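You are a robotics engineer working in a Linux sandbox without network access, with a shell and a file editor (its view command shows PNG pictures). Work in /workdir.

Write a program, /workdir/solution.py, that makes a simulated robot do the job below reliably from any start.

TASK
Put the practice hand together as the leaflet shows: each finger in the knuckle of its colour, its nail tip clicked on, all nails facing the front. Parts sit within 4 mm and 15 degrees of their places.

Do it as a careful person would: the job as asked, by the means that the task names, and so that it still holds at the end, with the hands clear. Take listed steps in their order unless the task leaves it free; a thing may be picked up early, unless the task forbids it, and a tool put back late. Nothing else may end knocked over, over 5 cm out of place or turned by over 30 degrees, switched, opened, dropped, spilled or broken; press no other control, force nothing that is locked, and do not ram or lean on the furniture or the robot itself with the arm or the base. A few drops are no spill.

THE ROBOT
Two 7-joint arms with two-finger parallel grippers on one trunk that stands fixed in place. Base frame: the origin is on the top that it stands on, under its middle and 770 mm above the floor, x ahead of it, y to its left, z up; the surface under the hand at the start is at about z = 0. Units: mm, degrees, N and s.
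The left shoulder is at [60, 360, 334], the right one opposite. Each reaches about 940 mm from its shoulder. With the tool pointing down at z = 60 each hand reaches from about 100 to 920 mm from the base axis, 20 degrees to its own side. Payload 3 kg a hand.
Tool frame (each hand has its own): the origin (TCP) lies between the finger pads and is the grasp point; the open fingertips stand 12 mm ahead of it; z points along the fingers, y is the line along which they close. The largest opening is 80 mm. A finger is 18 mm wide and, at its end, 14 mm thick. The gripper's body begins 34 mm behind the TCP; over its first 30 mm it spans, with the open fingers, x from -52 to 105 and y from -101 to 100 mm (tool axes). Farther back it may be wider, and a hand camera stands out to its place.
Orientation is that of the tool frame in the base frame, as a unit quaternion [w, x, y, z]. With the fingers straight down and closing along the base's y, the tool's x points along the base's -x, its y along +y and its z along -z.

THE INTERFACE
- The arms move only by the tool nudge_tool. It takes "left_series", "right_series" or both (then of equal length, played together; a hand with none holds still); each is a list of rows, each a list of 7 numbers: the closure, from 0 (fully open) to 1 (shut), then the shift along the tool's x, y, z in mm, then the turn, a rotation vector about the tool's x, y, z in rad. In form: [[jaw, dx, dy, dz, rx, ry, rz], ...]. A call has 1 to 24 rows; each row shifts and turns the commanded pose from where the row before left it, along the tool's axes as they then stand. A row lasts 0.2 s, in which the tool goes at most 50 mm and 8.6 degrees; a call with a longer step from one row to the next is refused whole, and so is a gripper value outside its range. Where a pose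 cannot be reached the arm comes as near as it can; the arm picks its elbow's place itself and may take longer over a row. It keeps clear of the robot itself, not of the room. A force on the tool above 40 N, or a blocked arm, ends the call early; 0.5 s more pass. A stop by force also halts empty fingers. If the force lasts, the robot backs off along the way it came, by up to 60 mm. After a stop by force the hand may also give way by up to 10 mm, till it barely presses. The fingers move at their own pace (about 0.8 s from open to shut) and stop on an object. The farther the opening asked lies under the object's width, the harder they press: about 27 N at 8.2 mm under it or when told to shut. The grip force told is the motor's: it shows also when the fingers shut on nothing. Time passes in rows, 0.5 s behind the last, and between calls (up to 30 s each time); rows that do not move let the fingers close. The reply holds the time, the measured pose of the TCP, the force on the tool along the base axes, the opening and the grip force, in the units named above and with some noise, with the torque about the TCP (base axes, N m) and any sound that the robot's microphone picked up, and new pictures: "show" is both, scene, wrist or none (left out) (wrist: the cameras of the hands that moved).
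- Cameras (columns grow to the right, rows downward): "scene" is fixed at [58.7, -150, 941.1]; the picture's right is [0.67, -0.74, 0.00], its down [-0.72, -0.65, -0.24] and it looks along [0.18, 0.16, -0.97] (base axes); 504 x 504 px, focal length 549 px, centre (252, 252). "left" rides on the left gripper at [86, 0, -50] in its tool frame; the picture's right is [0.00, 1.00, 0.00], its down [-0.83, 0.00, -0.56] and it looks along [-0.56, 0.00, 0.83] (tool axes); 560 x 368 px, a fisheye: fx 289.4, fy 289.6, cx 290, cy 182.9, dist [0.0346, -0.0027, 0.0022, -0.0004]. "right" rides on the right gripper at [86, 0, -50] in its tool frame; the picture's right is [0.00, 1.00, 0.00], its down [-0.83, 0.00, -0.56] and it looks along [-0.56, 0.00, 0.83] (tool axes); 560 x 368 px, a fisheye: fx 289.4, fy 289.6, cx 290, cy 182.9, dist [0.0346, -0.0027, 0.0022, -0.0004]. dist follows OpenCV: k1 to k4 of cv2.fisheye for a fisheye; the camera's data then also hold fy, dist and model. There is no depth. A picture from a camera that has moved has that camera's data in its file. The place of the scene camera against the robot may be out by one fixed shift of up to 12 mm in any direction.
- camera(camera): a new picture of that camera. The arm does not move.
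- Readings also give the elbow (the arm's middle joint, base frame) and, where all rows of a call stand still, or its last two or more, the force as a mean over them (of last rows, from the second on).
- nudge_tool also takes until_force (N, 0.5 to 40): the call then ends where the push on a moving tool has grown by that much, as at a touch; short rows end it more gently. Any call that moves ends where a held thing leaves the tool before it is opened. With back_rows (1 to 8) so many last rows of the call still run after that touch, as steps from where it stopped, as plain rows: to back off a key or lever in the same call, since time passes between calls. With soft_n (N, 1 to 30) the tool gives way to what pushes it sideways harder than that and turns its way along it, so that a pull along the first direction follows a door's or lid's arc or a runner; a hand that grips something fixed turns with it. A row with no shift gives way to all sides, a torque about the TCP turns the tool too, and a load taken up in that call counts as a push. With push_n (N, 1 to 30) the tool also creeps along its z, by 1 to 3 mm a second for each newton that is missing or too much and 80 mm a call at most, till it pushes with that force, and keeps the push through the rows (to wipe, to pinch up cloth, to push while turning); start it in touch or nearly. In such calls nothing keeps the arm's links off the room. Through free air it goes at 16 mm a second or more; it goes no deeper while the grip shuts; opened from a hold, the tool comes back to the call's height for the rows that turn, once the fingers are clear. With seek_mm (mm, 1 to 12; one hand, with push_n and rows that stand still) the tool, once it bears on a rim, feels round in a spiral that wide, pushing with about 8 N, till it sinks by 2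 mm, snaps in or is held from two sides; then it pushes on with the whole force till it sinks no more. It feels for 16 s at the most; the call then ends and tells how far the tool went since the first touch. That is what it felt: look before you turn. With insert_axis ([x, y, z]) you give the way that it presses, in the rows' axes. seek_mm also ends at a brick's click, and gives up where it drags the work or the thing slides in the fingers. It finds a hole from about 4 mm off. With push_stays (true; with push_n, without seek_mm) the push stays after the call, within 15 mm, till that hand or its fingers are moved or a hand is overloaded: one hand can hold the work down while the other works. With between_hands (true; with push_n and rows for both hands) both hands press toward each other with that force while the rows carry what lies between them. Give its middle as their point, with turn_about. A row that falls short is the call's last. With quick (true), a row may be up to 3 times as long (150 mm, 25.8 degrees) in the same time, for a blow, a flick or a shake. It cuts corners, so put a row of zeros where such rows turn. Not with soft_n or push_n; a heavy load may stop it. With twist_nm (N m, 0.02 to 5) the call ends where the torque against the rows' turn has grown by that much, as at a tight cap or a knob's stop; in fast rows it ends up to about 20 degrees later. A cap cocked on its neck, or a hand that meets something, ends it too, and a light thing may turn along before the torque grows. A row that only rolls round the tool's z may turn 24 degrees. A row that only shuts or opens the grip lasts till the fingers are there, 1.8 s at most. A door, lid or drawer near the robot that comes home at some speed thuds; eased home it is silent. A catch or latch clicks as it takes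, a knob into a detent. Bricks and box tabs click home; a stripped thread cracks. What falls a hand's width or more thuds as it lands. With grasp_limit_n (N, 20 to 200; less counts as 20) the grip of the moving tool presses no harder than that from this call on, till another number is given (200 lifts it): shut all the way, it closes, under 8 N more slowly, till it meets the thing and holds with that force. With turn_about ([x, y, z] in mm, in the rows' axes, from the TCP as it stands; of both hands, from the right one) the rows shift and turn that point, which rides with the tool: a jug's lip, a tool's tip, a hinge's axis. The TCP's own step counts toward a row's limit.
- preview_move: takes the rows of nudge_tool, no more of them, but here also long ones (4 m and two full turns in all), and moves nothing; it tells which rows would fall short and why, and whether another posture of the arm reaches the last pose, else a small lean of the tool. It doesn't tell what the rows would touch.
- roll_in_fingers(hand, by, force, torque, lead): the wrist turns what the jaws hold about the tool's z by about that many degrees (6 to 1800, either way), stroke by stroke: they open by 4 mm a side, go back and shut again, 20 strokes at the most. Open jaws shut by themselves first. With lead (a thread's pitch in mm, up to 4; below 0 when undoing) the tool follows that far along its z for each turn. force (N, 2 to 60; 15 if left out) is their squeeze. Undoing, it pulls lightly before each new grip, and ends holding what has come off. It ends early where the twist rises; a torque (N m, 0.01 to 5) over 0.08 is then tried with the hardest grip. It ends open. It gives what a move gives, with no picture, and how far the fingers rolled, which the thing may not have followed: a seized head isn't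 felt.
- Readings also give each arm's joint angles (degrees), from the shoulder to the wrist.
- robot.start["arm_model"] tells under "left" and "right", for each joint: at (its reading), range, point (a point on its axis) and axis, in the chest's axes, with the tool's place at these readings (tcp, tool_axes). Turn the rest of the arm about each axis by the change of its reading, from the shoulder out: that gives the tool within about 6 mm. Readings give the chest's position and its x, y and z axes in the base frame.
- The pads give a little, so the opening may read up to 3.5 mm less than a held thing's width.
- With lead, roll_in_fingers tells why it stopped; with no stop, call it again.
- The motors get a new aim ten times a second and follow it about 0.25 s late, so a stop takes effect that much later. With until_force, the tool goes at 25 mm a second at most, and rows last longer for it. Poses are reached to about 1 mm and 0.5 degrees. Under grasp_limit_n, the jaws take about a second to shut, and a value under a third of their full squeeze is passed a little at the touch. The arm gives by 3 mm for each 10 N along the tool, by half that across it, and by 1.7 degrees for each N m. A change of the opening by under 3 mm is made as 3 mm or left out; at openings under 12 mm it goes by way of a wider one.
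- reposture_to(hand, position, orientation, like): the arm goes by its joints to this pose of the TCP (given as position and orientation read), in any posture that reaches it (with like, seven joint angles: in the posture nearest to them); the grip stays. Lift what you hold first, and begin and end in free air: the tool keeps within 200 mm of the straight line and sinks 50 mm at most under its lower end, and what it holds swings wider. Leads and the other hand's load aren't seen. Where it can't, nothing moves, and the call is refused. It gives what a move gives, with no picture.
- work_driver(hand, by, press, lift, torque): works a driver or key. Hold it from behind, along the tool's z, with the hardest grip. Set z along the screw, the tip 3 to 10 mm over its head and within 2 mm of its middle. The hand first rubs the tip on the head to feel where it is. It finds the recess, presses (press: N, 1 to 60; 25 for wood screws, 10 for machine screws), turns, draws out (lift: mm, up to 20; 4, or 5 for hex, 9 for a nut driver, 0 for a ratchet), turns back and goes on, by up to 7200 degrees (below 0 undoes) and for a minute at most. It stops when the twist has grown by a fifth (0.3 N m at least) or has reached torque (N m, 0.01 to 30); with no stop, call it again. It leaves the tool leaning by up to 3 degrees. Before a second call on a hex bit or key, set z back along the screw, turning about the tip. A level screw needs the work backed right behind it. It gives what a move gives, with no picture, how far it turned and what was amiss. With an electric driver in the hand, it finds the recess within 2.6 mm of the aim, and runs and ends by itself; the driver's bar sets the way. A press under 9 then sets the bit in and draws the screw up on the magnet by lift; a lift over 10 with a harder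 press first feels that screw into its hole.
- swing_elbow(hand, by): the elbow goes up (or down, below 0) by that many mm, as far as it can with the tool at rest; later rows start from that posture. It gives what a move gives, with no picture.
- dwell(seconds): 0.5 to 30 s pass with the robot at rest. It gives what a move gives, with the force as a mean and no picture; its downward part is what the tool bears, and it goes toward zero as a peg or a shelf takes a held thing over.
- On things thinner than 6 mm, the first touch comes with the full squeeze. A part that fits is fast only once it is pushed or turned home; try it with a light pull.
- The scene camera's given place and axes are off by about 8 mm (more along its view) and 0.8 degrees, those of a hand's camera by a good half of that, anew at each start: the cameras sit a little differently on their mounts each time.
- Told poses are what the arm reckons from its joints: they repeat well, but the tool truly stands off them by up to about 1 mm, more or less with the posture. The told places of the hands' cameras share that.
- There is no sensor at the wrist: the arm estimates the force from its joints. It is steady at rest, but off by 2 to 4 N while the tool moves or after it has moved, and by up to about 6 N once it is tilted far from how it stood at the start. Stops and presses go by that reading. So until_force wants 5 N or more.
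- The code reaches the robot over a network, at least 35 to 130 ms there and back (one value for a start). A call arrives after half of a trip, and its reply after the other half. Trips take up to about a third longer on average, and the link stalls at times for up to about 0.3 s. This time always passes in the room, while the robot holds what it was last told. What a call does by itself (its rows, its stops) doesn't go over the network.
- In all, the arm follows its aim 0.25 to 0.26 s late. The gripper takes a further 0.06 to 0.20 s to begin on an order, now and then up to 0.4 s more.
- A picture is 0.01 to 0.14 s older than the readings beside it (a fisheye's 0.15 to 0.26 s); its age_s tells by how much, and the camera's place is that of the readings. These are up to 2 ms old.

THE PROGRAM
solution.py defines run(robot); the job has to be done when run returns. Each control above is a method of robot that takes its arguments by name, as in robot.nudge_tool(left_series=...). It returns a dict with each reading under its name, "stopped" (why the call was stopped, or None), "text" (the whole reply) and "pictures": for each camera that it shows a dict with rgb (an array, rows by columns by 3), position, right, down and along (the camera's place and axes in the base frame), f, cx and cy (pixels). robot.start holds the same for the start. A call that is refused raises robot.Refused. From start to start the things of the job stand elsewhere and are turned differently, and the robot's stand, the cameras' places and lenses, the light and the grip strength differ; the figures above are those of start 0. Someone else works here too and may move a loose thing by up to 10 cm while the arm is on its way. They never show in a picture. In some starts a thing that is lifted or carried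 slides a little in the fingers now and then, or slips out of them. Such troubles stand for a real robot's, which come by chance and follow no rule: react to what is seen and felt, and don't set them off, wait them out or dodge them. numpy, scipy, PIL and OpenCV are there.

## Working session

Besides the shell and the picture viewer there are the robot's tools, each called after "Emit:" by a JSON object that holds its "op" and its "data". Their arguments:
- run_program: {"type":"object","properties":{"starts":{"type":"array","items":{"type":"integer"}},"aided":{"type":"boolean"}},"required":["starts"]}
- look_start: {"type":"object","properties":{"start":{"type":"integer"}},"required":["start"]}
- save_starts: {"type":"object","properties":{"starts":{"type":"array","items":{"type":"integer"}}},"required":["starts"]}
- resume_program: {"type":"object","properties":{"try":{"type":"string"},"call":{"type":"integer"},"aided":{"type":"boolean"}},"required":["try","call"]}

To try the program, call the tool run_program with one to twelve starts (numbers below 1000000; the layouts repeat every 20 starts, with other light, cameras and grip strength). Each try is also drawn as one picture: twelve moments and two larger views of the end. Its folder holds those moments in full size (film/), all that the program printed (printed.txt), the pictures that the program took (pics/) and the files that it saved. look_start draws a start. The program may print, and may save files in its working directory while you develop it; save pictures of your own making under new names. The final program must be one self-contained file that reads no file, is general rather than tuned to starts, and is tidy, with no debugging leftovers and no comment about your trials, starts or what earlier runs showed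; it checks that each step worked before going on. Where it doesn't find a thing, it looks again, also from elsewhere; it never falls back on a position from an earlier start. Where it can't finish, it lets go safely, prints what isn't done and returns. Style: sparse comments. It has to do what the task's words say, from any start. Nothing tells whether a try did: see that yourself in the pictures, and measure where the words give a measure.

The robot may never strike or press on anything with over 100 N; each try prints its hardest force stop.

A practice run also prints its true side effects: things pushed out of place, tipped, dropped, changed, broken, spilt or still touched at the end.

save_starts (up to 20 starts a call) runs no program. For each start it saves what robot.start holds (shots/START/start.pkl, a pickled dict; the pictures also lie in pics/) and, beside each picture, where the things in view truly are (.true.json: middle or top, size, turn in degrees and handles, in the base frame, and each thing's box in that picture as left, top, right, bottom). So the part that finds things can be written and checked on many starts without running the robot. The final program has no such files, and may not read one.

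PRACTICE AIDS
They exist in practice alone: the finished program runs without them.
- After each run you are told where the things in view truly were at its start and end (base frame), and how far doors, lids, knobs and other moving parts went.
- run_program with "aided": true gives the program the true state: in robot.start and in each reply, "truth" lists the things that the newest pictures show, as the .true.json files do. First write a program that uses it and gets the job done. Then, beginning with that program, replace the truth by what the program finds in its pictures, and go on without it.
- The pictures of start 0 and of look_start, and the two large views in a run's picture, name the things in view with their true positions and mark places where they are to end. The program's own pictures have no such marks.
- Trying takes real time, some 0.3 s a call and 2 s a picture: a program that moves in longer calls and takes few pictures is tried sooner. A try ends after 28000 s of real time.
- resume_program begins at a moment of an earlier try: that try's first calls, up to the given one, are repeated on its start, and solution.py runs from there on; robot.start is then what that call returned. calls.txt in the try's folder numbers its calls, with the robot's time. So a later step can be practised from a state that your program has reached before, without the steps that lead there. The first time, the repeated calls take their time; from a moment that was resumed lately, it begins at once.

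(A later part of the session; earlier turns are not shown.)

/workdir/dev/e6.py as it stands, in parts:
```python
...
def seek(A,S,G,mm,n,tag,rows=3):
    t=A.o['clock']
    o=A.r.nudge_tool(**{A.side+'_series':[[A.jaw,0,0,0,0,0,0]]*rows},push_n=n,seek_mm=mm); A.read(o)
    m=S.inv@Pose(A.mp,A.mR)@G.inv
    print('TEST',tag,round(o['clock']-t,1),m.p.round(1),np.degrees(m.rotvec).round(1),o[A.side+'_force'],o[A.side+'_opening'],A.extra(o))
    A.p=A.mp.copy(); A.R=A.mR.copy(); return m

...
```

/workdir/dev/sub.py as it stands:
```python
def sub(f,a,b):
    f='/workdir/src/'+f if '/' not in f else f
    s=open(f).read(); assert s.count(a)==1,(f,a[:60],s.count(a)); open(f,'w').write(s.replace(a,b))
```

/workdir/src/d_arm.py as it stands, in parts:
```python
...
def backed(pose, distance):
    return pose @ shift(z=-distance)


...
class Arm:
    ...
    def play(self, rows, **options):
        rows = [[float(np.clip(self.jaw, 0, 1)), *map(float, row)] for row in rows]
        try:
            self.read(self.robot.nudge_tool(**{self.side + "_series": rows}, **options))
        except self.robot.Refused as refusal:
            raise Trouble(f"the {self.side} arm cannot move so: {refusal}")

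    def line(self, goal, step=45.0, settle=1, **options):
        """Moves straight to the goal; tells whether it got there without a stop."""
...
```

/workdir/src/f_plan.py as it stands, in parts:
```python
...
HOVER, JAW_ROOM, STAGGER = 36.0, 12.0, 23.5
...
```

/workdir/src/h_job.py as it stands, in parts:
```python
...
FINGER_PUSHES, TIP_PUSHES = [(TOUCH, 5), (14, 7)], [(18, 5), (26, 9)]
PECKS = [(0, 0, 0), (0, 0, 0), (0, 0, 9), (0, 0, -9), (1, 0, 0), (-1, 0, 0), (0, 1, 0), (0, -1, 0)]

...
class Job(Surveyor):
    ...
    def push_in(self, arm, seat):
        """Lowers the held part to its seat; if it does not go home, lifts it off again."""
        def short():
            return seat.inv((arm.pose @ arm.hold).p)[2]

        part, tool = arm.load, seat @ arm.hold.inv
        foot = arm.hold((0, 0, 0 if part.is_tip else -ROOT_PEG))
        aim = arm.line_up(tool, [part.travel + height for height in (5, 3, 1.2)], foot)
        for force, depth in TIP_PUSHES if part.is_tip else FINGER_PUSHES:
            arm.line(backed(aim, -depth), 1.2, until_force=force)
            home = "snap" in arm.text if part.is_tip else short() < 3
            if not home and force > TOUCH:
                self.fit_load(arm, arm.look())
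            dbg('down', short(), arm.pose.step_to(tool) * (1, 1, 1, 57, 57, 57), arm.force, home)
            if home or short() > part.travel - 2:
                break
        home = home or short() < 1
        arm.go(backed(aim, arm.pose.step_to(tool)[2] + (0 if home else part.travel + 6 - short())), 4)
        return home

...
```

```bash
cd /workdir && cat src/a_math.py src/d_arm.py src/e_room.py
```

```text
import copy
import functools
import itertools
from collections import namedtuple

import cv2
import numpy as np
from scipy.linalg import block_diag
from scipy.spatial import ConvexHull, cKDTree
from scipy.spatial.transform import Rotation

X, Y, Z = np.eye(3)


def unit(v):
    v = np.asarray(v, float)
    return v / np.linalg.norm(v, axis=-1, keepdims=True)


def norm(v):
    return float(np.linalg.norm(v))


def rotation(vector):
    return cv2.Rodrigues(np.asarray(vector, float))[0]


def turns(axis, angles):
    k = np.cross(np.eye(3), axis)
    return np.eye(3) + np.sin(angles)[:, None, None] * k + (1 - np.cos(angles))[:, None, None] * (k @ k)


class Pose:
    """A rigid transform; `a @ b` chains two, `a(points)` moves points."""

    def __init__(self, p=(0, 0, 0), R=np.eye(3)):
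        self.p, self.R = np.array(p, float), np.array(R, float)

    def __matmul__(self, other):
        return Pose(self.R @ other.p + self.p, self.R @ other.R)

    def __call__(self, points):
        return np.asarray(points, float) @ self.R.T + self.p

    @property
    def inv(self):
        return Pose(-self.R.T @ self.p, self.R.T)

    @property
    def rotvec(self):
        return Rotation.from_matrix(self.R).as_rotvec()

    @property
    def angle(self):
        return np.degrees(np.arccos(np.clip((np.trace(self.R) - 1) / 2, -1, 1)))

    def nudged(self, step):
        return self @ Pose(step[:3], rotation(step[3:]))

    def step_to(self, other):
        d = self.inv @ other
        return np.r_[d.p, d.rotvec]


def shift(x=0, y=0, z=0):
    return Pose((x, y, z))


def turn(axis, degrees):
    return Pose(R=rotation(np.radians(degrees) * axis))


def spin_to(pose, model):
    """The degrees that a pose has to spin about its own z to be as near to the model as it can."""
    R = pose.R.T @ model.R
    return np.degrees(np.arctan2(R[1, 0] - R[0, 1], R[0, 0] + R[1, 1]))


def spun_like(pose, model):
    return pose @ turn(Z, spin_to(pose, model))


# Arms: kinematics and moves.

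DOWN = turn(Y, 180)
JOINT_MARGIN = np.radians([8, 6, 8, 5, 10, 8, 10])
LINK_RADII = np.array([98, 98, 98, 66, 66, 66, 66, 64, 64, 64, 64, 62, 55, 50, 56, 58, 55, 55, 62.0])
TRUNK_LINKS = 6


class Trouble(Exception):
    """A step did not go as planned."""


class Chain:
    """The joints of one arm. Postures come in rows, many at a time."""

    def __init__(self, start, side):
        model = start["arm_model"][side]
        chest = Pose(start["chest position"], np.array(start["chest axes"]).T)
        self.zero, self.limits = np.radians(model["at"]), np.radians(model["range"])
        self.points, self.axes = chest(model["point"]), unit(model["axis"]) @ chest.R.T
        self.tool = chest @ Pose(model["tcp"], Rotation.from_matrix(np.array(model["tool_axes"]).T).as_matrix())
        self.shoulder = self.points[1]

    def forward(self, q):
        R, t = np.tile(np.eye(3), (len(q), 1, 1)), np.zeros((len(q), 3))
        points, axes = [], []
        for i in range(7):
            points.append(R @ self.points[i] + t)
            axes.append(R @ self.axes[i])
            R = R @ turns(self.axes[i], q[:, i] - self.zero[i])
            t = points[-1] - R @ self.points[i]
        return R @ self.tool.p + t, R @ self.tool.R, np.stack(points, 1), np.stack(axes, 1)

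    def pose(self, q):
        p, R, _, _ = self.forward(q[None])
        return Pose(p[0], R[0])

    def converge(self, pose, q, rounds, elbow=None):
        """Damped least squares from the postures q; tells which of them arrive."""
        q = q.copy()
        for _ in range(rounds):
            p, R, points, axes = self.forward(q)
            error = np.c_[(pose.p - p) / 300, Rotation.from_matrix(pose.R @ R.transpose(0, 2, 1)).as_rotvec()]
            J = np.concatenate([np.cross(axes, p[:, None] - points) / 300, axes], axis=2)
            arrived = np.linalg.norm(error, axis=1) < 2e-3
            if elbow is not None:
                pull = np.cross(axes, points[:, 3:4] - points) * (np.arange(7) < 3)[:, None]
                J, error = np.concatenate([J, pull / 2000], axis=2), np.c_[error, (elbow - points[:, 3]) / 2000]
            elif arrived.all():
                break
            step = np.linalg.solve(J @ J.transpose(0, 2, 1) + 2e-4 * np.eye(7), J @ error[..., None])[..., 0]
            q += step / np.maximum(1, np.abs(step).max(1, keepdims=True) / 0.4)
            q[:, :6] = np.clip(q[:, :6], self.limits[:6, 0], self.limits[:6, 1])
        return q, arrived

    def slack(self, q):
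        return (np.minimum(q - self.limits[:, 0], self.limits[:, 1] - q) - JOINT_MARGIN).min(-1)

    def postures(self, pose):
        """Postures that reach the pose, each with a measure of its awkwardness, best first."""
        reach = pose((0, 0, -207)) - self.shoulder
        side = unit(np.cross(Z, reach))
        up = unit(np.cross(reach, side))
        swing, twist = np.radians(list(itertools.product((0, -20, 20, -40, 40, -60, 60), (0, -100, 100)))).T
        elbow = self.shoulder + 0.4 * reach + 300 * (np.outer(np.cos(swing), up) + np.outer(np.sin(swing), side))
        q = np.tile([np.arctan2(reach[1], reach[0]) * self.axes[0, 2], -0.3, 0, 2.1, 0, 1.1, 0], (len(swing), 1))
        q[:, 4] = twist
        q, arrived = self.converge(pose, self.converge(pose, q, 22, elbow)[0], 8)
        middle = self.limits[6].mean()
        q[:, 6] = (q[:, 6] - middle + np.pi) % (2 * np.pi) - np.pi + middle
        cost = np.abs(swing) + 0.3 * np.abs(q[:, 2]) + 0.3 * np.abs(q[:, 4]) + 4 * np.maximum(0, 0.2 - self.slack(q))
        found = []
        for i in np.argsort(cost):
            if arrived[i] and self.slack(q[i]) > 0 and all(np.abs(q[i] - other).max() > 0.1 for _, other in found):
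                found.append((cost[i], q[i]))
        return found

    def follow(self, q, poses):
        """The postures that straight moves through the poses lead to, or None."""
        path, least = [], min(0, self.slack(q)) - 0.02
        for pose in poses:
            q, arrived = self.converge(pose, q.reshape(1, 7), 8)
            if not arrived[0] or self.slack(q[0]) < least:
                return None
            path.append(q[0])
        return path

    def spheres(self, q):
        """The middles of spheres, with LINK_RADII, that cover the links."""
        p, R, points, axes = (a[0] for a in self.forward(q[None]))
        shoulder, upper, elbow, wrist = points[1:5]
        along = axes[4] * np.sign(axes[4] @ (wrist - elbow))
        inward = axes[5] * -np.sign(shoulder[1])
        return np.array(
            [shoulder - h * Z for h in (294, 244, 199, 110)]
            + [shoulder + s * axes[1] for s in (-58, 58)]
            + [shoulder + f * (upper - shoulder) for f in (0.4, 0.75)]
            + [elbow + s * axes[3] for s in (-55, 55)]
            + [wrist - d * along + s * inward for d, s in ((370, 0), (270, 0), (180, 45), (90, 75), (0, 75), (0, 0))]
            + [p - d * R[:, 2] for d in (240, 190, 140)])


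def backed(pose, distance):
    return pose @ shift(z=-distance)


def between(a, b, step=25.0, degrees=8.0):
    """Poses along the straight move from a to b, ending with b."""
    d = a.step_to(b)
    n = int(np.ceil(max(1e-6, norm(d[:3]) / step, np.degrees(norm(d[3:])) / degrees)))
    return [a.nudged(d * k / n) for k in range(1, n + 1)]


class Arm:
    def __init__(self, robot, side):
        self.robot, self.side = robot, side
        self.chain = Chain(robot.start, side)
        self.load = self.hold = self.first_hold = None
        self.read(robot.start)
        self.aim, self.jaw = self.pose, 1 - self.opening / 80
        self.camera = Camera(robot.start["pictures"][side], self.pose)

    def read(self, reply):
        w, x, y, z = reply[self.side + "_orientation"]
        self.pose = Pose(reply[self.side + "_position"], Rotation.from_quat([x, y, z, w]).as_matrix())
        self.q = np.radians(reply[self.side + "_joint angles"])
        self.opening = reply[self.side + "_opening"]
        self.force = np.array(reply[self.side + "_force"])
        self.stopped, self.text = reply["stopped"], reply["text"]
        if self.load and (self.opening < self.load.radius or "left the tool" in str(self.stopped)):
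            lost, self.load, self.aim = self.load, None, self.pose
            lost.pose = None
            raise Trouble(f"the {lost.name} slipped out")

    @property
    def overhang(self):
        return self.hold(self.load.shape.corners)[:, 2].max() if self.load else 0

    def gripper(self, pose=None, opening=None):
        return Thing("gripper", gripper_shape(round(self.opening if opening is None else opening)), pose or self.pose)

    def tools(self, pose):
        """The gripper and its load, at a pose."""
        return [self.gripper(pose)] + ([self.load.at(pose @ self.hold)] if self.load else [])

    def play(self, rows, **options):
        rows = [[float(np.clip(self.jaw, 0, 1)), *map(float, row)] for row in rows]
        try:
            self.read(self.robot.nudge_tool(**{self.side + "_series": rows}, **options))
        except self.robot.Refused as refusal:
            raise Trouble(f"the {self.side} arm cannot move so: {refusal}")

    def line(self, goal, step=45.0, settle=1, **options):
        """Moves straight to the goal; tells whether it got there without a stop."""
        poses = [self.aim] + between(self.aim, goal, step) + [goal] * settle
        for i in range(0, len(poses) - 1, 24):
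            leg = poses[i:i + 25]
            self.play([a.step_to(b) for a, b in zip(leg, leg[1:])], **options)
            if "lies on the row's line" in self.text:
                way = unit(goal.p - leg[0].p)
                self.aim = Pose(leg[0].p + way * (way @ (self.pose.p - leg[0].p)), goal.R)
                return False
            if self.stopped or "out of reach" in self.text:
                self.aim = self.pose
                return False
            self.aim = leg[-1]
        return True

    def go(self, goal, step=45.0, **options):
        if not self.line(goal, step, **options):
            raise Trouble(f"the {self.side} arm was stopped: {self.stopped or 'out of reach'}")

    def line_up(self, goal, distances, point):
        """Nears the goal along its z, taking out the sideways miss of a point of the tool. Returns the aim."""
        aim = goal
        for distance in distances:
            self.go(backed(aim, distance), 5, settle=0, until_force=15)
            aim = aim @ Pose(0.5 * (point - (goal.inv @ self.pose)(point)) * (1, 1, 0))
            dbg('  step', self.pose.step_to(goal) * (1, 1, 1, 57, 57, 57), (point - (goal.inv @ self.pose)(point))[:2])
        return aim

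    def swing(self, q, goal):
        """Moves by the joints, in halves where the whole is refused; tells whether it ends in the posture q."""
        x, y, z, w = Rotation.from_matrix(goal.R).as_quat().tolist()
        dbg('  swing', np.degrees(q).round(), np.degrees(q - self.q).round())
        try:
            self.read(self.robot.reposture_to(hand=self.side, position=goal.p.tolist(), orientation=[w, x, y, z],
                                              like=np.degrees(q).tolist()))
        except self.robot.Refused as refusal:
            dbg('  !refused', np.degrees(q).round(), np.degrees(q - self.q).round())
            if np.abs(q - self.q).max() < 0.25:
                raise Trouble(f"the {self.side} arm cannot move so: {refusal}")
            half = (self.q + q) / 2
            return self.swing(half, self.chain.pose(half)) and self.swing(q, goal)
        self.aim = self.pose if self.stopped else goal
        if self.stopped:
            raise Trouble(f"the {self.side} arm was stopped: {self.stopped}")
        dbg('  swung' if np.abs(q - self.q).max() < 0.35 else '  !wild', np.degrees(self.q - q).round())
        return np.abs(q - self.q).max() < 0.5

    def jaws(self, opening):
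        self.jaw = 1 - opening / 80
        self.play(np.zeros((2, 6)))

    def look(self):
        self.play(np.zeros((1, 6)))
        return View(self.robot.camera(camera=self.side)["pictures"][self.side], self)



# The room: what stands where, and safe ways through it.

Route = namedtuple("Route", "cost arm q poses last_q")
REST = np.radians([30, -28, -50, 106, 0, 85, -30])
LINK_ROOM, TOOL_ROOM = 25, 10
FREE_SPACE = np.array([770, 725, 900])


def joint_steps(a, b, size):
    return np.linspace(a, b, 2 + int(np.abs((b - a) * (1, 1, 1, 1, 0.6, 0.6, 0.4)).max() / size))[1:]


class Room:
    def __init__(self, robot):
        self.arms = [Arm(robot, "left"), Arm(robot, "right")]
        self.hand = Thing("practice hand", hand_shape())
        self.block = Thing("finger block", plate_shape(20))
        self.board = Thing("nail tip board", plate_shape(12))
        self.leaflet = Thing("leaflet", leaflet_shape())
        self.bases = [self.hand, self.block, self.board]
        self.fingers = [Part(digit, False) for digit in DIGITS]
        self.tips = [Part(digit, True) for digit in DIGITS]
        self.parts = self.fingers + self.tips
        self.unseen = {thing: Thing(thing.name, Shape([Piece(OTHER, box(x, y, (0, 265)))], 40), Pose())
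                       for thing, x, y in ((self.hand, (190, 420), (-170, 170)),
                                           (self.leaflet, (420, 800), (-420, 420)))}
        self.columns = [Thing("arm", Shape([Piece(OTHER, lathe([(0, 85), (40, 75), (330, 68)]))], 40),
                              shift(*arm.chain.shoulder[:2])) for arm in self.arms]
        self.random = np.random.default_rng(0)
        self.posts = np.array([(5, 0, 50, 70), (40, 0, 120, 35)] + [(12 - 0.18 * z, 0, z, 25) for z in range(130, 900, 30)])

    def other(self, arm):
        return self.arms[arm is self.arms[0]]

    def things(self, *but):
        """All that is known to stand in the room."""
        but += tuple(arm.load for arm in self.arms)
        return [t for t in (*self.bases, self.leaflet, *self.parts) if t.pose is not None and t not in but]

    def obstacles(self, *but):
        """The known things, and the spaces where tall things that are not found yet may stand."""
        return self.things(*but) + [space for t, space in self.unseen.items() if t.pose is None and t not in but]

    def room_gap(self, tools, things, limit=40.0):
        """The free distance from grippers and parts to the table and the things."""
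        for tool in tools:
            limit = min(limit, tool.pose(tool.shape.corners)[:, 2].min())
            for thing in things:
                limit = thing.gap(tool, limit) if limit > 0 else limit
        return limit

    def arm_gap(self, arm, q, other_q):
        """How much more room than it needs an arm in a posture has to the robot itself and the tall things."""
        other = self.other(arm)
        mine, theirs = arm.chain.spheres(q), other.chain.spheres(other_q)
        moving, radii = mine[TRUNK_LINKS:], LINK_RADII[TRUNK_LINKS:]
        balls = np.vstack([np.c_[theirs, LINK_RADII], self.posts])
        avoided = np.vstack([balls + (0, 0, 0, LINK_ROOM - TOOL_ROOM),
                             *(np.r_[part.centre, part.shape.radius] for part in self.parts if part.seated and part.pose)])
        gaps = [(np.linalg.norm(moving[:, None] - avoided[:, :3], axis=2) - radii[:, None] - avoided[:, 3]).min()]
        balls = np.vstack([balls, np.c_[mine, LINK_RADII][:TRUNK_LINKS + 2]])
        gripper = arm.gripper(arm.chain.pose(q), 40)
        gaps.append((gripper.shape.tree.query(gripper.pose.inv(balls[:, :3]))[0] - balls[:, 3]).min())
        reach = np.vstack([np.abs(moving) + radii[:, None], np.abs(gripper.pose(gripper.shape.corners))])
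        gaps += [(FREE_SPACE - reach).min(), (moving[:, 2] - radii).min(), gripper.pose.p[0] - 80]
        for thing in [other.gripper(other.chain.pose(other_q), 40)] + self.obstacles(self.block, self.board, *self.parts):
            gaps.append((thing.shape.gap(thing.pose.inv(moving)) - radii).min())
        return min(gaps) - TOOL_ROOM

    def route(self, arm, poses, other_q=REST):
        """The best posture from which the arm can pass through the poses, given the other arm's posture."""
        way = [p for a, b in zip(poses[::-1], poses[-2::-1]) for p in between(a, b, 50, 15)]
        best = None
        for cost, q in arm.chain.postures(poses[-1])[:8]:
            if best and best.cost < cost:
                break
            gap = self.arm_gap(arm, q, other_q)
            path = arm.chain.follow(q, way) if gap > 0 else None
            if path is not None:
                gap = min([gap] + [self.arm_gap(arm, step, other_q) for step in path[::-2]])
                cost += max(0, 1 - gap / 25)
                if gap > 0 and (not best or cost < best.cost):
                    best = Route(cost, arm, ([q] + path)[-1], poses, q)
        return best

    def raised(self, pose, below, way=Z):
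        """The pose moved one way till the gripper, and what hangs below it, clear all that stands on the table."""
        tops = [t.pose(t.shape.corners)[:, 2].max() for t in self.obstacles(self.leaflet)]
        lowest = min(pose(gripper_shape(40).corners)[:, 2].min(), pose((0, 0, below))[2])
        return Pose(pose.p + way / way[2] * max(0, max(tops) + 30 - lowest), pose.R)

    def checker(self, arm, margin, *ends):
        """A test whether postures keep the margin, or as much of it as the arm has now and at the ends."""
        def gaps(q):
            tools = arm.tools(arm.chain.pose(q))
            return np.array([self.arm_gap(arm, q, other.q), self.room_gap(tools, things, margin) - margin])

        other = self.other(arm)
        things = self.obstacles() + other.tools(other.pose)
        least = np.min([(0, 0), *map(gaps, (arm.q, *ends))], axis=0) - 1
        return lambda postures: all((gaps(q) >= least).all() for q in postures)

    def travel(self, route):
        """Brings the arm to the first pose of a route, in the route's posture."""
        arm, goal = route.arm, route.poses[0]
        path = arm.chain.follow(arm.q, between(arm.aim, goal, 20, 5))
        if path and np.abs(path[-1] - route.q).max() < 0.15 and self.checker(arm, 28, path[-1])(path):
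            return arm.go(goal)
        self.rise(arm)
        for _ in range(4):
            way = self.joint_path(arm, route.q)
            steps = [q for a, b in zip(way, way[1:]) for q in joint_steps(a, b, 0.7)]
            if all(arm.swing(q, arm.chain.pose(q)) for q in steps[:-1]) and arm.swing(route.q, goal):
                return
        raise Trouble(f"the {arm.side} arm does not take the posture asked")

    def rise(self, arm):
        """Lifts the tool over all that stands on the table, as far as the arm has room."""
        is_clear = self.checker(arm, 10)
        for pose in between(arm.aim, self.raised(arm.aim, arm.overhang), 30)[::-1]:
            path = arm.chain.follow(arm.q, between(arm.aim, pose))
            if norm(pose.p - arm.aim.p) > 5 and path and is_clear(path):
                return arm.go(pose, settle=0)

    def joint_path(self, arm, goal):
        """Postures from the present one to the goal: the direct way, else the shortest of a few detours."""
        def joined(a, b):
            return is_clear(joint_steps(a, b, 0.05))

        def shortened(way):
            skip = next(i for i in range(len(way) - 1, 0, -1) if i == 1 or joined(way[0], way[i]))
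            return way[:1] + (shortened(way[skip:]) if skip < len(way) - 1 else way[skip:])

        def length(way):
            steps = np.vstack([way[0], *(joint_steps(a, b, 0.1) for a, b in zip(way, way[1:]))])
            return np.linalg.norm(np.diff(np.c_[steps, arm.chain.forward(steps)[0] / 150], axis=0), axis=1).sum()

        is_clear = self.checker(arm, 20, goal)
        if joined(arm.q, goal):
            return [arm.q, goal]
        ways = [shortened(way) for way in itertools.islice(self.detours(arm, goal, joined), 5)]
        if not ways:
            raise Trouble(f"the {arm.side} arm finds no clear way")
        return min(ways, key=length)

    def detours(self, arm, goal, joined):
        """Grows ways at random from the present posture and from the goal; yields those that meet."""
        trees = [[arm.q]], [[goal]]
        for attempt in range(400):
            mine, theirs = trees[attempt % 2], trees[1 - attempt % 2]
            way = mine[self.random.integers(len(mine))]
            if attempt % 6 < 4:
                pose = arm.chain.pose(way[-1])
                pose.p += np.maximum(70 * Z + min(5 * attempt, 80) * self.random.normal(size=3), (-200, -200, 0))
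                q = arm.chain.converge(pose, way[-1][None], 12)[0][0]
            else:
                q = np.where(self.random.random(7) < 0.5, way[-1], REST if attempt % 12 > 9 else theirs[0][0])
            if arm.chain.slack(q) > 0 and joined(way[-1], q):
                mine.append(way + [q])
                rest = next((rest for rest in [theirs[0], theirs[-1]][:len(theirs)] if joined(q, rest[-1])), None)
                if rest:
                    yield (way + [q] + rest[::-1])[::-1 if attempt % 2 else 1]

    def park(self, arm):
        if np.abs(arm.q - REST).max() > 0.2:
            self.travel(Route(0, arm, REST, [arm.chain.pose(REST)], REST))

    def park_both(self):
        for arm in self.arms:
            try:
                self.park(arm)
            except Trouble as trouble:
                print(trouble)

    def take_over(self, route):
        """Parks the other arm and travels."""
        self.park(self.other(route.arm))
        self.travel(route)
```

```bash
cd /workdir && cat src/f_plan.py src/g_survey.py; cat dev/dbg.py; cat dev/e26.py; cat dev/build.sh dev/lg.sh
```

```text
# Planning: where to look from, how to take hold and where to hand over.

Grasp = namedtuple("Grasp", "cost pose opening")
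Pick = namedtuple("Pick", "cost route grasp")
Handover = namedtuple("Handover", "cost giving taking grasp")
HOVER, JAW_ROOM, STAGGER = 36.0, 12.0, 23.5


def axial_grasps(part, height):
    """Grasps that take a part from its top, closing about front to back. The camera should see a tip's nail."""
    def cost(side, skew):
        wrong_side = 0.04 * abs(part.digit.fan) * (side * part.digit.x < 0)
        return wrong_side + (((skew - 24) / 30) ** 2 if part.is_tip else (skew / 40) ** 2)

    return sorted((Grasp(cost(side, skew), shift(z=height) @ turn(Z, 90 + side * (90 - skew)) @ DOWN,
                         2 * part.radius + JAW_ROOM) for side in (-1, 1) for skew in (0, 18, -18, 36, -36)),
                  key=lambda grasp: grasp.cost)


def from_above(part, height, opening, skew, lean, roll):
    """A tool pose on a lying part; unskewed, it closes across the part with the camera toward its foot."""
    down = unit(-part.pose.R[2] * (1, 1, 0))
    pose = Pose(R=np.c_[-Z, np.cross(down, -Z), down]) @ turn(Z, skew) @ turn(Y, lean) @ turn(X, roll)
    fingertips = pose(box((-9.5, 9.5), (-opening / 2 - 14.5, opening / 2 + 14.5), (11.5,)))
    lift = ((fingertips @ down).max() - part.radius + 1.5) / (pose.R[:, 2] @ down)
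    return shift(z=height) @ backed(pose, max(0, lift)) if lift < 9 else None


def cross_grasps(part):
    """Grasps on a lying part that leave its top free for the other gripper."""
    opening = 2 * part.radius + JAW_ROOM
    ways = [(0, -12, 0), (0, 0, 0.3), (0, -22, 0.3), (180, 12, 0.3), (180, 22, 0.5)]
    grasps = [Grasp(cost + abs(roll) / 15, from_above(part, part.top_hold - STAGGER - abs(lean) / 10, opening,
                                                      skew, lean, roll), opening)
              for skew, lean, cost in ways for roll in (0, 6, -6)]
    return [grasp for grasp in grasps if grasp.pose]


def moving_grasps(part):
    """Grasps on a lying part that only serve to move it: across or askew at any height, or by its ends."""
    low, high = (0, TIP_BODY) if part.is_tip else (-ROOT_PEG, part.length + TOP_PEG)
    ways = [(skew, part.length / 2 + off * (part.length / 2 + 3), 2 * part.radius + JAW_ROOM + 0.5 * abs(skew),
             abs(skew) / 30 + abs(off)) for skew in (0, 15, -15, 30, -30) for off in (0, -0.6, 0.6, -1, 1)]
    if high - low < 62:
        ways.append((90, (low + high) / 2, high - low + JAW_ROOM, 0.5))
    grasps = [Grasp(cost + abs(lean) / 30, from_above(part, height, opening, skew + flip, lean, 0), opening)
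              for skew, height, opening, cost in ways for flip in (0, 180) for lean in (0, 12, -12, 22, -22, 32)]
    return sorted((grasp for grasp in grasps if grasp.pose), key=lambda grasp: grasp.cost)


def cheapest(options):
    return min(filter(None, options), key=lambda option: option[0], default=None)


class Planner(Room):
    daring = 0.0

    def whim(self):
        """A random cost, so that a plan that failed is not chosen again and again."""
        return self.daring * self.random.random()

    def hidden(self, eye, points, things):
        """The share of the points that things hide from an eye."""
        rays, distance = unit(points - eye), np.linalg.norm(points - eye, axis=1)
        hits = [piece.hit(t.pose.inv(eye), rays @ t.pose.R) for t in things for piece in t.shape.pieces]
        return np.mean(np.min(hits + [distance], axis=0) < distance - 2)

    def viewpoints(self, target, distance, arms=None, across=np.zeros(3)):
        """Routes on which free arms look at a target from two sides, if possible across a direction."""
        options = []
        for arm, yaw in itertools.product([arm for arm in arms or self.arms if not arm.load], range(0, 360, 30)):
            for farther, pitch in ((0, 15), (0, 0), (30, 15), (30, 0), (60, 0)):
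                axes = turn(Z, yaw) @ DOWN @ turn(Y, pitch)
                pose = Pose(target - axes(arm.camera.pose((0, 0, distance + farther))), axes.R)
                if self.room_gap(arm.tools(pose), self.obstacles(), 30) >= 30:
                    route = self.route(arm, [pose])
                    if route:
                        hidden = self.hidden(pose(arm.camera.pose.p), target + SIDES[::9] * 8, self.things(*self.parts))
                        cost = route.cost + 2 * hidden + 3 * (pose.R[:, 0] @ across) ** 2 + farther / 20 + self.whim()
                        options.append((cost, yaw, route))
                        break
        chosen = []
        for _, yaw, route in sorted(options, key=lambda option: option[0]):
            if len(chosen) < 2 and all(abs((yaw - other + 180) % 360 - 180) > 80 for other, _ in chosen):
                chosen.append((yaw, route))
        return sorted((route for _, route in chosen), key=lambda route: (route.arm.side, route.q[6]))

    def approach(self, arm, part, pose, grasp, hover):
        """A route down to a part at a pose, with the jaws opened round it."""
        def gap(poses):
            return self.room_gap([arm.gripper(p, grasp.opening) for p in poses], self.obstacles(part), 8)

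        tool = pose @ grasp.pose
        low, below = backed(tool, hover), grasp.pose.inv(part.shape.corners)[:, 2].max()
        tightest = gap([tool, backed(tool, hover / 2), low])
        if tightest < 0.5 or not self.route(arm, [low, tool]):
            return None
        entries = [self.raised(low, below), self.raised(low, below, -tool.R[:, 2]), Pose(low.p + 50 * Z, low.R),
                   backed(low, 40)]
        for cost, high in zip((0, 0, 0.6, 1), entries):
            route = gap(between(low, high)) > min(7, tightest) and self.route(arm, [high, low, tool])
            if route:
                return route._replace(cost=route.cost + cost + (8 - tightest) / 8 + self.whim())

    def picks(self, part, grasps):
        """All ways to pick up a part with these grasps, cheapest first."""
        routes = [(self.approach(arm, part, part.pose, grasp, HOVER), grasp) for grasp in grasps for arm in self.arms]
        return sorted((Pick(route.cost + grasp.cost, route, grasp) for route, grasp in routes if route),
                      key=lambda pick: pick.cost)

    def place_route(self, arm, part, grasp):
        seat = self.hand.pose @ part.seat
        route = self.approach(arm, part, seat, grasp, part.travel + 20)
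        if route:
            mouth = seat(lathe([(1 + TOP_PEG * part.is_tip, 6)], 8))
            eye = (seat @ shift(z=part.travel + 5) @ grasp.pose)(arm.camera.pose.p)
            return route._replace(cost=route.cost + 3 * self.hidden(eye, mouth, self.things(part)))

    def plan(self, part):
        return self.plan_standing(part) if part.standing else self.plan_lying(part)

    def plan_standing(self, part):
        """The best pick after which the same arm can put a standing part in."""
        best = None
        for pick in self.picks(part, axial_grasps(part, part.deep_hold)):
            place = (not best or pick.cost < best.cost) and self.place_route(pick.route.arm, part, pick.grasp)
            if place:
                best = cheapest([best, pick._replace(cost=pick.cost + place.cost)])
        return best

    def plan_lying(self, part):
        """The best pick of a lying part after which the other arm can take it over."""
        def first(arm):
            for pick in [pick for pick in picks if pick.route.arm is arm][:4]:
                handover = self.plan_handover(arm, part, pick.grasp.pose.inv)
                if handover:
                    return pick._replace(cost=pick.cost + handover.cost)

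        picks = self.picks(part, cross_grasps(part))
        return cheapest(map(first, self.arms))

    def plan_handover(self, giver, part, hold):
        """Where the other arm takes a part by its top out of the giver's grasp."""
        taker, holding = self.other(giver), giver.gripper(hold.inv, 2 * part.radius)
        grasps = []
        for grasp in axial_grasps(part, part.top_hold):
            gap = min(holding.gap(taker.gripper(backed(grasp.pose, d), grasp.opening), 3) for d in (0, 20))
            place = gap > 0.8 and self.place_route(taker, part, grasp)
            if place:
                grasps.append(grasp._replace(cost=grasp.cost + place.cost + (3 - gap) / 3))
        grasps.sort(key=lambda grasp: grasp.cost)
        side, back = np.sign(giver.chain.shoulder[1]), -hold.inv.R[:, 2]
        giver_up = turn(Z, -90 - np.degrees(np.arctan2(back[1], back[0])))
        meetings = [(abs(tilt - 45) / 40 + abs(heading) / 50 + abs(spin) / 50 + abs(x - 400) / 200 + z / 300 - 0.9,
                     shift(x, 0, z) @ turn(Z, 90 * (1 + side) + heading) @ turn(X, -tilt) @ turn(Z, spin) @ giver_up)
                    for tilt in (45, 25, 65) for heading in (0, 35, -35) for spin in (0, 35, -35)
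                    for x in (330, 400, 470) for z in (270, 330)]
        best = None
        for cost, place in sorted(meetings, key=lambda meeting: meeting[0]):
            if not grasps or best and best.cost < cost + grasps[0].cost + 1:
                break
            tool = place @ hold.inv
            if self.room_gap([giver.gripper(tool, 40), part.at(place)], self.obstacles(part), 25) < 25:
                continue
            giving = self.route(giver, [backed(tool, 50), tool])
            for grasp in grasps[:4] if giving else []:
                tool = place @ grasp.pose
                if self.room_gap([taker.gripper(tool, 40)], self.obstacles(part), 25) >= 25:
                    taking = self.route(taker, [backed(tool, 90), backed(tool, HOVER), tool], giving.last_q)
                    if taking and self.arm_gap(giver, giving.q, taking.last_q) > 0:
                        total = cost + grasp.cost + giving.cost + taking.cost + self.whim()
                        best = cheapest([best, Handover(total, giving, taking, grasp)])
        return best

    def clearings(self, arm, part, grasp):
        """Routes on which an arm can set a part down in the open: upright if held by its top, else lying."""
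        pose = DOWN @ grasp.pose.inv
        axis = pose.R[:, 2]
        level = Z if axis[2] > 0.8 else unit(axis * (1, 1, 0))
        pose = Pose(R=Rotation.align_vectors([level], [axis])[0].as_matrix()) @ pose
        pose = shift(*-pose(part.shape.centre)[:2], 0.5 - pose(part.shape.corners)[:, 2].min()) @ pose
        grid = np.array([(x, y, 10) for x in range(260, 480, 30) for y in range(-330, 331, 30)], float)
        room = np.min([t.shape.tree.query(t.pose.inv(grid))[0] - 60 * (t in (self.hand, self.leaflet))
                       for t in self.things(part)], axis=0)
        for spot in grid[np.argsort(-np.minimum(room, 70) + np.abs(grid[:, 1]) / 50)[:12]]:
            for heading in self.random.permutation(range(0, 360, 45)):
                route = self.approach(arm, part, shift(*spot[:2]) @ turn(Z, heading) @ pose, grasp, HOVER)
                if route:
                    yield route


# Finding out where everything is.

OVERVIEWS = [[(320, 0), (290, 230), (290, -230)], [(400, 130), (400, -130), (240, 0)], [(330, 330), (330, -330)]]
SWEEPS = [[(x, y) for y in range(-360, 361, 180)] for x in (290, 430, 170)] + [[(520, 0), (560, 330), (560, -330)]]
MOUNTED = leeway(4, 0.6)
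SLIDING = leeway((8, 8, 0.3), (0.1, 0.1, 5))
STEADY = leeway((1.5, 1.5, 0.02), (0.02, 0.02, 0.7), shift(z=110))
WOBBLING = leeway((0.8, 0.8, 0.4), (2, 2, 3), shift(z=-ROOT_PEG / 2))


def resting(part):
    if part.standing:
        return leeway((3, 3, 1), (0.7, 0.7, 15))
    up = unit(part.pose.R[2] * (1, 1, 0))
    return leeway((3, 1, 3), (1.5, 8, 20), Pose(part.length / 2 * Z, np.c_[np.cross(up, Z), up, Z]))


def is_there(thing, views, others):
    """Tells whether the views show a thing's colours where it should be, or hardly show that place."""
    hits, areas = coverage(thing.shape, *stacked([thing.pose]), [Sight(view, others) for view in views])
    tests = [(SKIN, 100, 0.28), (thing.digit.colour, 20, 0.3)] if isinstance(thing, Part) else [(DARK, 100, 0.4)]
    dbg('shares', thing.name, *[(hits[0, label] + trust) / (areas[0, label] + trust) for label, trust, _ in tests])
    return all(hits[0, label] + trust > least * (areas[0, label] + trust) for label, trust, least in tests)


def close_views(point, views):
    """The views that show a point from near by, nearest first."""
    def shows(view):
        pixel = view.project(point)
        return (np.abs(pixel - view.camera.size / 2) < view.camera.size / 2 - 35).all()

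    near = [view for view in views if norm(view.eye.p - point) < 270 and shows(view)]
    return sorted(near, key=lambda view: norm(view.eye.p - point))


class Surveyor(Planner):
    surveyed = False

    def tour(self, routes):
        views = []
        for route in sorted(routes, key=lambda route: route.arm.side):
            try:
                self.take_over(route)
                views.append(route.arm.look())
            except Trouble as trouble:
                print(trouble)
        return views

    def look_at(self, targets, distance):
        return self.tour([route for target in targets for route in self.viewpoints(np.array(target), distance)])

    def follow_hand(self):
        for part in self.parts:
            if part.seated:
                part.pose = self.hand.pose @ part.seat

    def survey(self):
        """Finds all things anew; while a part is held, only the large ones."""
        self.park_both()
        self.hand.pose = self.leaflet.pose = None
        views = []
        for places in OVERVIEWS:
            views += self.look_at([(x, y, 0) for x, y in places], 410)
            if self.locate_bases(views):
                break
        else:
            raise Trouble("the hand, the block and the board are not all to be seen")
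        free_handed = not any(arm.load for arm in self.arms)
        routes = [route for arm in self.arms for route in self.viewpoints(self.hand.pose((0, 0, 130)), 210, [arm])]
        if free_handed:
            routes += self.viewpoints(self.block.pose((0, 0, 45)), 200) + self.viewpoints(self.board.pose((0, 0, 25)), 200)
        near = self.tour(routes)
        if not all(is_there(base, near, self.things(base)) for base in self.bases):
            raise Trouble("something was moved while looking")
        views += near
        self.calibrate(views)
        if free_handed:
            self.locate_parts(self.parts, views)
        self.surveyed = True
        dbg('survey', self, views)

    def locate_bases(self, views):
        poses = find_bases(self.bases, views)
        dbg('bases', list(poses))
        if len(poses) < len(self.bases):
            return False
        hand, block, board = self.bases
        for base in self.bases:
            base.pose = poses[base.name]
        cameras = {view.camera: MOUNTED for view in views}
        refine_best([{}, {block: board.pose, board: block.pose}], {block: SLIDING, board: SLIDING, **cameras},
                    views, [], (12, 8, 4, 2))
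        either_way = polished(hand, *stacked([hand.pose, hand.pose @ turn(Z, 180)]),
                              [Sight(view, []) for view in views], (4, 4, 0, 4, 0))
        dbg('either way', [match.score for match in either_way])
        hand.pose = max(either_way, key=lambda match: match.score).thing.pose
        met = refine({**dict.fromkeys(self.bases, SLIDING), **cameras}, views, [], (6, 4, 3, 2))
        dbg('bases met', met)
        self.follow_hand()
        self.leaflet.pose = find_leaflet(self.leaflet, views, self.things(self.leaflet)).get(self.leaflet.name)
        return True

    def calibrate(self, views):
        """Fits the cameras' places on the grippers together with the bases."""
        free = {**dict.fromkeys(self.bases, SLIDING), **{view.camera: MOUNTED for view in views}}
        others = self.things(*self.bases)
        refine(free, views, others, (10, 6, 4))
        met = refine({**free, **dict.fromkeys(views, leeway(0.3, 0.06))}, views, others, (3, 2, 2))
        dbg('calibrated', met, [arm.camera.told.step_to(arm.camera.pose) * (1, 1, 1, 57, 57, 57) for arm in self.arms])
        self.follow_hand()

    def locate_parts(self, parts, views):
        """Finds the parts that are not seen in their seats: from near by, and all over the table if some are missing."""
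        missing = [part for part in parts
                   if not (part.seated and is_there(part, close_views(part.centre, views), self.things(part)))]
        decoys, visited, sweeps = list(self.columns), [], iter(SWEEPS)
        while missing:
            poses = find_parts(missing, views, self.things(*missing) + decoys, self.bases)
            for part in missing:
                part.pose = poses.get(part.name)
            found = {part: self.fit_resting(part, views) for part in missing if part.pose}
            targets = [part.centre for part, met in found.items()
                       if (met < 0.55 or len(close_views(part.centre, views)) < 2)
                       and all(norm(part.centre - other) > 30 for other in visited)]
            dbg('parts', len(found), len(missing), len(targets))
            if targets:
                visited += targets
                views += self.look_at(targets, 190)
            elif found:
                for part, met in found.items():
                    if met < 0.45:
                        decoys.append(part.at(poses[part.name]))
                    else:
                        part.seated = False
                        missing.remove(part)
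            elif places := next(sweeps, None):
                views += self.look_at([(x, y, 0) for x, y in places], 270)
            else:
                break
        for part in missing:
            if not part.seated:
                part.pose = self.hand.pose @ part.seat @ shift(z=7 * part.is_tip)
                if self.fit_resting(part, views) < 0.55:
                    part.pose = None
        self.follow_hand()

    def fit_resting(self, part, views):
        met = self.fit_part(part, resting(part), close_views(part.centre, views)[:3])
        dbg('confirm', part.name, met, part.centre.round())
        return met

    def fit_part(self, part, spread, views):
        """Fits a part that is roughly known; tells the share of its edges that were met."""
        others = self.things(part)
        if part.is_tip:
            refine({part: spread}, views, others, (6, 4))
            guesses = [{part: part.pose @ turn(Z, spin)} for spin in {0, nail_spin(part, views, others)}]
            return refine_best(guesses, {part: spread}, views, others, (4, 3, 2))
        body = part.portion(0, 2)
        for reach in (6, 3, 2):
            refine({body: spread}, views, [*others, part.portion(2, 4).at(body.pose)], [reach])
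        part.pose = read_turn(part.portion(2, 3).at(body.pose), views, others, range(0, 360, 20))
        return refine({part: leeway((1, 1, 0.5), (0.5, 0.5, 8))}, views, others, (2, 1.5))


import pickle, time, traceback
np.set_printoptions(suppress=True, precision=2, linewidth=220)
FROM = None
_LOG = open('log.txt', 'w'); _SHOTS = []; _T0 = time.time(); _STATE = {'calls': 0, 'clock': 0, 'truth': {}, 'job': None}


def _overlay(v, things, centre, half=60, zoom=3):
    c = np.round(v.project(centre)).astype(int)
    M = np.array([[zoom, 0, -zoom * (c[0] - half)], [0, zoom, -zoom * (c[1] - half)]], float)
    im = cv2.warpAffine(np.ascontiguousarray(v.rgb[..., ::-1]), M, (2 * half * zoom,) * 2, flags=cv2.INTER_CUBIC)
    for t in things:
        o = v.outline(t, [x for x in _STATE['job'].things() if x.name != t.name])
        for u in o.pixels if o else []:
            x, y = np.round(M @ np.r_[u, 1]).astype(int)
            if 0 <= x < im.shape[1] and 0 <= y < im.shape[0]: im[y, x] = (255, 255, 0)
    return im[::-1, ::-1].copy()


def _pv(v): return dict(rgb=v.rgb, cells=v.cells, pose=(v.pose.p, v.pose.R), side=[a.side for a in _STATE['job'].arms if a.camera is v.camera][0],
                        carried=[(t.name, t.pose.p, t.pose.R, getattr(t, 'opening', None)) for t in v.carried], opening=v.opening)


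def _world():
    j = _STATE['job']
    return dict(things={t.name: (t.pose.p, t.pose.R) for t in (*j.bases, j.leaflet, *j.parts) if t.pose is not None},
                seated=[p.name for p in j.parts if p.seated],
                arms=[dict(cam=(a.camera.pose.p, a.camera.pose.R), q=a.q, pose=(a.pose.p, a.pose.R), aim=(a.aim.p, a.aim.R), jaw=a.jaw, wood=list(a.camera.wood), opening=a.opening, load=a.load and a.load.name,
                           hold=a.hold and (a.hold.p, a.hold.R), first=a.first_hold and (a.first_hold.p, a.first_hold.R)) for a in j.arms])


def dbg(tag, *args):
    out = []
    thing = next((a for a in args if isinstance(a, Thing)), None)
    views = next((a for a in args if isinstance(a, list) and a and isinstance(a[0], View)), None)
    for a in args:
        if isinstance(a, Thing): out.append(a.name)
        elif isinstance(a, (float, np.floating)): out.append('%.2f' % a)
        elif a is views or isinstance(a, Room): pass
        else: out.append(str(a)[:200])
    n = ''
    if views or tag == 'trouble':
        n = '#%d' % len(_SHOTS)
        _SHOTS.append(dict(tag=tag, name=thing and thing.name, views=[_pv(v) for v in views or []], world=_world()))
        if thing:
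            c = thing.pose((0, 0, 125)) if thing is _STATE['job'].hand else thing.centre
            cv2.imwrite('s%03d_%s.jpg' % (len(_SHOTS) - 1, tag), _overlay(views[-1], [thing], c, 90 if thing is _STATE['job'].hand else 75, 2 if thing is _STATE['job'].hand else 3))
    if tag == 'trouble':
        import sys
        out.append(str(sys.exc_info()[1]) + ' @ ' + ' '.join('%s:%d' % (f.name, f.lineno) for f in traceback.extract_tb(sys.exc_info()[2])))
        _STATE['troubles'] = _STATE.get('troubles', 0) + 1
    if tag == 'survey':
        j = _STATE['job']
        out += ['\n     %s %s z%.2f yaw%.0f' % (t.name, t.centre.round(1), t.pose.R[2, 2], np.degrees(np.arctan2(t.pose.R[1, 0], t.pose.R[0, 0]))) for t in j.things()]
    print('c%d t%.0f r%.0f %s%s' % (_STATE['calls'], _STATE['clock'], time.time() - _T0, tag, n), *out, file=_LOG, flush=True)
    if tag == 'trouble' and _STATE['troubles'] >= _STATE.get('strict', 5): raise SystemExit


class _Spy:
    def __init__(s, robot):
        s._r = robot; s.start = robot.start; s.Refused = robot.Refused

    def __getattr__(s, k):
        f = getattr(s._r, k)

        def call(**kw):
            o = f(**kw); _STATE['calls'] += 1; _STATE['clock'] = o.get('clock', _STATE['clock'])
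            if o.get('stopped') and 'as much as was asked' not in o['stopped'] or 'heard' in o['text'] or 'out of reach' in o['text']:
                dbg('  !' + k, o['stopped'], [l for l in o['text'].split('\n') if 'heard' in l or 'reach' in l])
            return o
        return call


_view_init = View.__init__
def _vi(self, picture, arm):
    _view_init(self, picture, arm); self.opening = arm.opening
View.__init__ = _vi


def run(robot):
    job = _STATE['job'] = RESUME(robot, *FROM) if FROM else Job(_Spy(robot))
    try:
        SETUP(job)
        job.work()
    except SystemExit:
        print('too many troubles')
    except Exception:
        print(traceback.format_exc()[-900:])
    finally:
        dbg('end')
        pickle.dump(dict(shots=_SHOTS, world=_world(), start={k: v for k, v in job.arms[0].robot.start.items() if k != 'truth'}), open('data.pkl', 'wb'))


def SETUP(job):
    pass


def RESUME(robot, name, shot):
    """Dev only: a job in the state of a shot of an earlier run."""
    import glob
    D = pickle.load(open(glob.glob('/workdir/runs/%s*' % name)[0] + '/data.pkl', 'rb'))
    now = robot.start
    spy = _Spy(robot); spy.start = D['start']
    job = _STATE['job'] = Job(spy)
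    W = D['shots'][shot]['world']
    things = {t.name: t for t in (*job.bases, job.leaflet, *job.parts)}
    for n, t in things.items():
        t.pose = Pose(*W['things'][n]) if n in W['things'] else None
        if t in job.parts: t.seated = n in W['seated']
    for a, w in zip(job.arms, W['arms']):
        a.camera.pose = Pose(*w['cam']); a.read(now); a.aim = Pose(*w['aim']) if 'aim' in w and norm(w['pose'][0] - a.pose.p) < 0.3 else a.pose
        a.camera.wood = list(w.get('wood', []))
        a.load = w['load'] and things[w['load']]; a.hold = w['hold'] and Pose(*w['hold']); a.first_hold = w.get('first') and Pose(*w['first'])
        a.jaw = w.get('jaw', 1 if a.load else 1 - a.opening / 80)
    return job
FROM = ('028_start28', 8)
def SETUP(job):
    def work():
        arm = job.arms[1]; part = arm.load
        job.surveyed = True; job.follow_hand()
        seat = job.hand.pose @ part.seat
        def show(tag):
            print(tag, seat.inv((arm.pose @ arm.hold).p), arm.force, arm.stopped, [l for l in arm.text.split('\n') if ':' not in l[:22]][:6], file=_LOG, flush=True)
        show('start')
        arm.play(np.zeros((2, 6)), push_n=9, seek_mm=2.5); show('seek')
        print(arm.text[:1500], file=_LOG)
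        arm.play(np.zeros((2, 6))); show('still')
        arm.play([[0, 0, -2, 0, 0, 0]]); show('up 2')
    job.work = work
#!/bin/sh
cd /workdir; cat src/*.py "$@" > solution.py
#!/bin/sh
# lg.sh run from-pattern lines
grep -v "  step\|shares\|^     \|confirm\| turn \|  swing\|  swung" /workdir/runs/$1*/log.txt | sed -n "/$2/,\$p" | sed 's/ r[0-9]* / /; s/stopped in row \([0-9]*\) (\(.\)[a-z]* hand): the force on the tool changed[^[]*/force \1 \2 /; s/  */ /g' | cut -c1-${4:-150} | head -$3
```

```bash
cd /workdir/dev && cat > /tmp/p.py <<'EOF'
from sub import sub
sub('../src/h_job.py', '''            arm.line(backed(aim, -depth), 1.2, until_force=force)
            home =''', '''            arm.line(backed(aim, -depth), 1.2, until_force=force)
            if not part.is_tip and short() > part.travel - 3:
                arm.seek()
                aim = backed(arm.aim, -short())
            home =''')
sub('../src/h_job.py', '''PECKS = [(0, 0, 0), (0, 0, 0), (0, 0, 9), (0, 0, -9), (1, 0, 0), (-1, 0, 0), (0, 1, 0), (0, -1, 0)]''',
 '''PECKS = [(0, 0, 0), (0, 0, 0), (0, 0, 9), (0, 0, -9), (1, 0, 0), (-1, 0, 0), (0, 1, 0), (0, -1, 0), (0, 0, 18), (0, 0, -18)]''')
sub('../src/d_arm.py', '''    def swing(self, q, goal):''', '''    def seek(self):
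        """Feels for the hole with a peg that bears on its rim."""
        self.play(np.zeros((2, 6)), push_n=9, seek_mm=2.5)
        self.aim = self.pose

    def swing(self, q, goal):''')
sub('../src/f_plan.py', '''        ways.append((90, (low + high) / 2, high - low + JAW_ROOM, 0.5))
''', '''        ways += [(90 + skew, (low + high) / 2, high - low + JAW_ROOM, 0.5 + abs(skew) / 20) for skew in (0, 12, -12)]
''')
sub('../src/f_plan.py', '''for flip in (0, 180) for lean in (0, 12, -12, 22, -22, 32)]''', '''for flip in (0, 180) for lean in range(-32, 33, 8)]''')
EOF
PYTHONPATH=. python3 /tmp/p.py && cat t76.py | head -40; cat sub.py
```

```text
from t65 import *
def show(n,k,name):
    r=Run(n); j=r.job; r.shot(k); p=r.by(name)
    for a in j.arms: a.load=None
    g=moving_grasps(p); t=time.time(); pk=j.picks(p,g)
    print(n,k,name,p.centre.round(),p.pose.R[:,2],len(g),len(pk),'%.0fs'%(time.time()-t))
    for x in pk[:5]: print('     %.2f %.2f'%(x.cost,x.grasp.cost),x.route.arm.side,x.grasp.pose.p,x.grasp.pose.R[:,1],x.grasp.opening)
for k in (37,39,41): show('028_start37',k,'thumb finger')
show('028_start28',0,'thumb finger')
show('028_start25',0,'thumb finger')
r=Run('028_start36'); ks=[k for k,S in enumerate(r.shots) if S['tag']=='survey']; print(ks)
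for k in ks[2:]: show('028_start36',k,'index nail tip')
def sub(f,a,b):
    f='/workdir/src/'+f if '/' not in f else f
    s=open(f).read(); assert s.count(a)==1,(f,a[:60],s.count(a)); open(f,'w').write(s.replace(a,b))
```

```bash
cd /workdir/dev && timeout 550 python3 t76.py 2>&1 | cut -c1-150 | head -40
```

```text
028_start37 37 thumb finger [174. 296.  10.] [-0.99  0.16 -0.  ] 504 5 17s
     3.71 1.80 right [-1.68  5.52 -5.57] [0.96 0.29 0.  ] 32.2
     3.92 1.90 right [-1.05  5.71  0.72] [0.92 0.28 0.26] 39.7
     4.15 2.30 right [-1.05  5.71 -5.48] [0.92 0.28 0.26] 39.7
     4.58 2.30 right [-2.32  5.32 -5.48] [ 0.92  0.28 -0.26] 39.7
     4.71 2.80 right [-0.46  5.89 -5.22] [0.83 0.25 0.5 ] 47.2
028_start37 39 thumb finger [174. 296.  10.] [-0.99  0.16 -0.01] 504 5 17s
     3.66 1.80 right [-1.63  5.54 -5.57] [0.96 0.28 0.  ] 32.2
     3.88 1.90 right [-0.99  5.72  0.72] [0.93 0.27 0.26] 39.7
     4.09 2.30 right [-0.99  5.72 -5.48] [0.93 0.27 0.26] 39.7
     4.55 2.30 right [-2.26  5.35 -5.48] [ 0.93  0.27 -0.26] 39.7
     4.70 2.80 right [-0.39  5.9  -5.22] [0.83 0.24 0.5 ] 47.2
028_start37 41 thumb finger [173. 296.  10.] [-0.99  0.15 -0.  ] 504 5 17s
     3.80 1.80 right [-0.46  5.75 -5.57] [1.   0.08 0.  ] 32.2
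     4.02 1.90 right [0.2  5.8  0.72] [0.96 0.08 0.26] 39.7
     4.22 2.30 right [ 0.2   5.8  -5.48] [0.96 0.08 0.26] 39.7
     4.67 2.30 right [-1.13  5.7  -5.48] [ 0.96  0.08 -0.26] 39.7
     4.80 2.80 right [ 0.82  5.85 -5.22] [0.86 0.07 0.5 ] 47.2
028_start28 0 thumb finger [211. 363.   9.] [0.02 1.   0.  ] 504 7 15s
     3.20 1.30 right [0.49 6.3  9.6 ] [-0.  0. -1.] 59.0
     3.31 2.17 right [-0.37  7.24 10.4 ] [-0.18  0.1  -0.98] 59.0
     3.87 1.90 right [ 0.54  6.27 10.13] [-0.18  0.1  -0.98] 59.0
     3.96 1.03 right [1.14 5.15 9.6 ] [-0.  0. -1.] 59.0
     3.98 1.90 right [0.54 6.27 9.07] [ 0.18 -0.1  -0.98] 59.0
028_start25 0 thumb finger [239. 355.  11.] [-0.19  0.98  0.  ] 504 32 15s
     2.26 1.30 right [ 5.32 -3.41  9.6 ] [ 0.  0. -1.] 59.0
     3.31 2.07 right [ 5.01 -4.11  9.15] [0.72 0.48 0.5 ] 47.2
     3.58 1.63 right [ 3.98 -3.46  9.9 ] [ 0.17  0.11 -0.98] 59.0
     3.59 1.53 right [ 3.4  -3.84 11.24] [-0.72 -0.48 -0.5 ] 47.2
     3.69 1.80 right [ 4.24 -4.11 10.28] [-0.72 -0.48 -0.5 ] 47.2
[0, 86, 117, 119, 122]
Traceback (most recent call last):
  File "/workdir/dev/t76.py", line 12, in <module>
    for k in ks[2:]: show('028_start36',k,'index nail tip')
                     ~~~~^^^^^^^^^^^^^^^^^^^^^^^^^^^^^^^^^^
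  File "/workdir/dev/t76.py", line 5, in show
    g=moving_grasps(p); t=time.time(); pk=j.picks(p,g)
  File "/workdir/src/f_plan.py", line 48, in moving_grasps
    grasps = [Grasp(cost + abs(lean) / 30, from_above(part, height, opening, skew + flip, lean, 0), opening)
                                           ~~~~~~~~~~^^^^^^^^^^^^^^^^^^^^^^^^^^^^^^^^^^^^^^^^^^^^^
```

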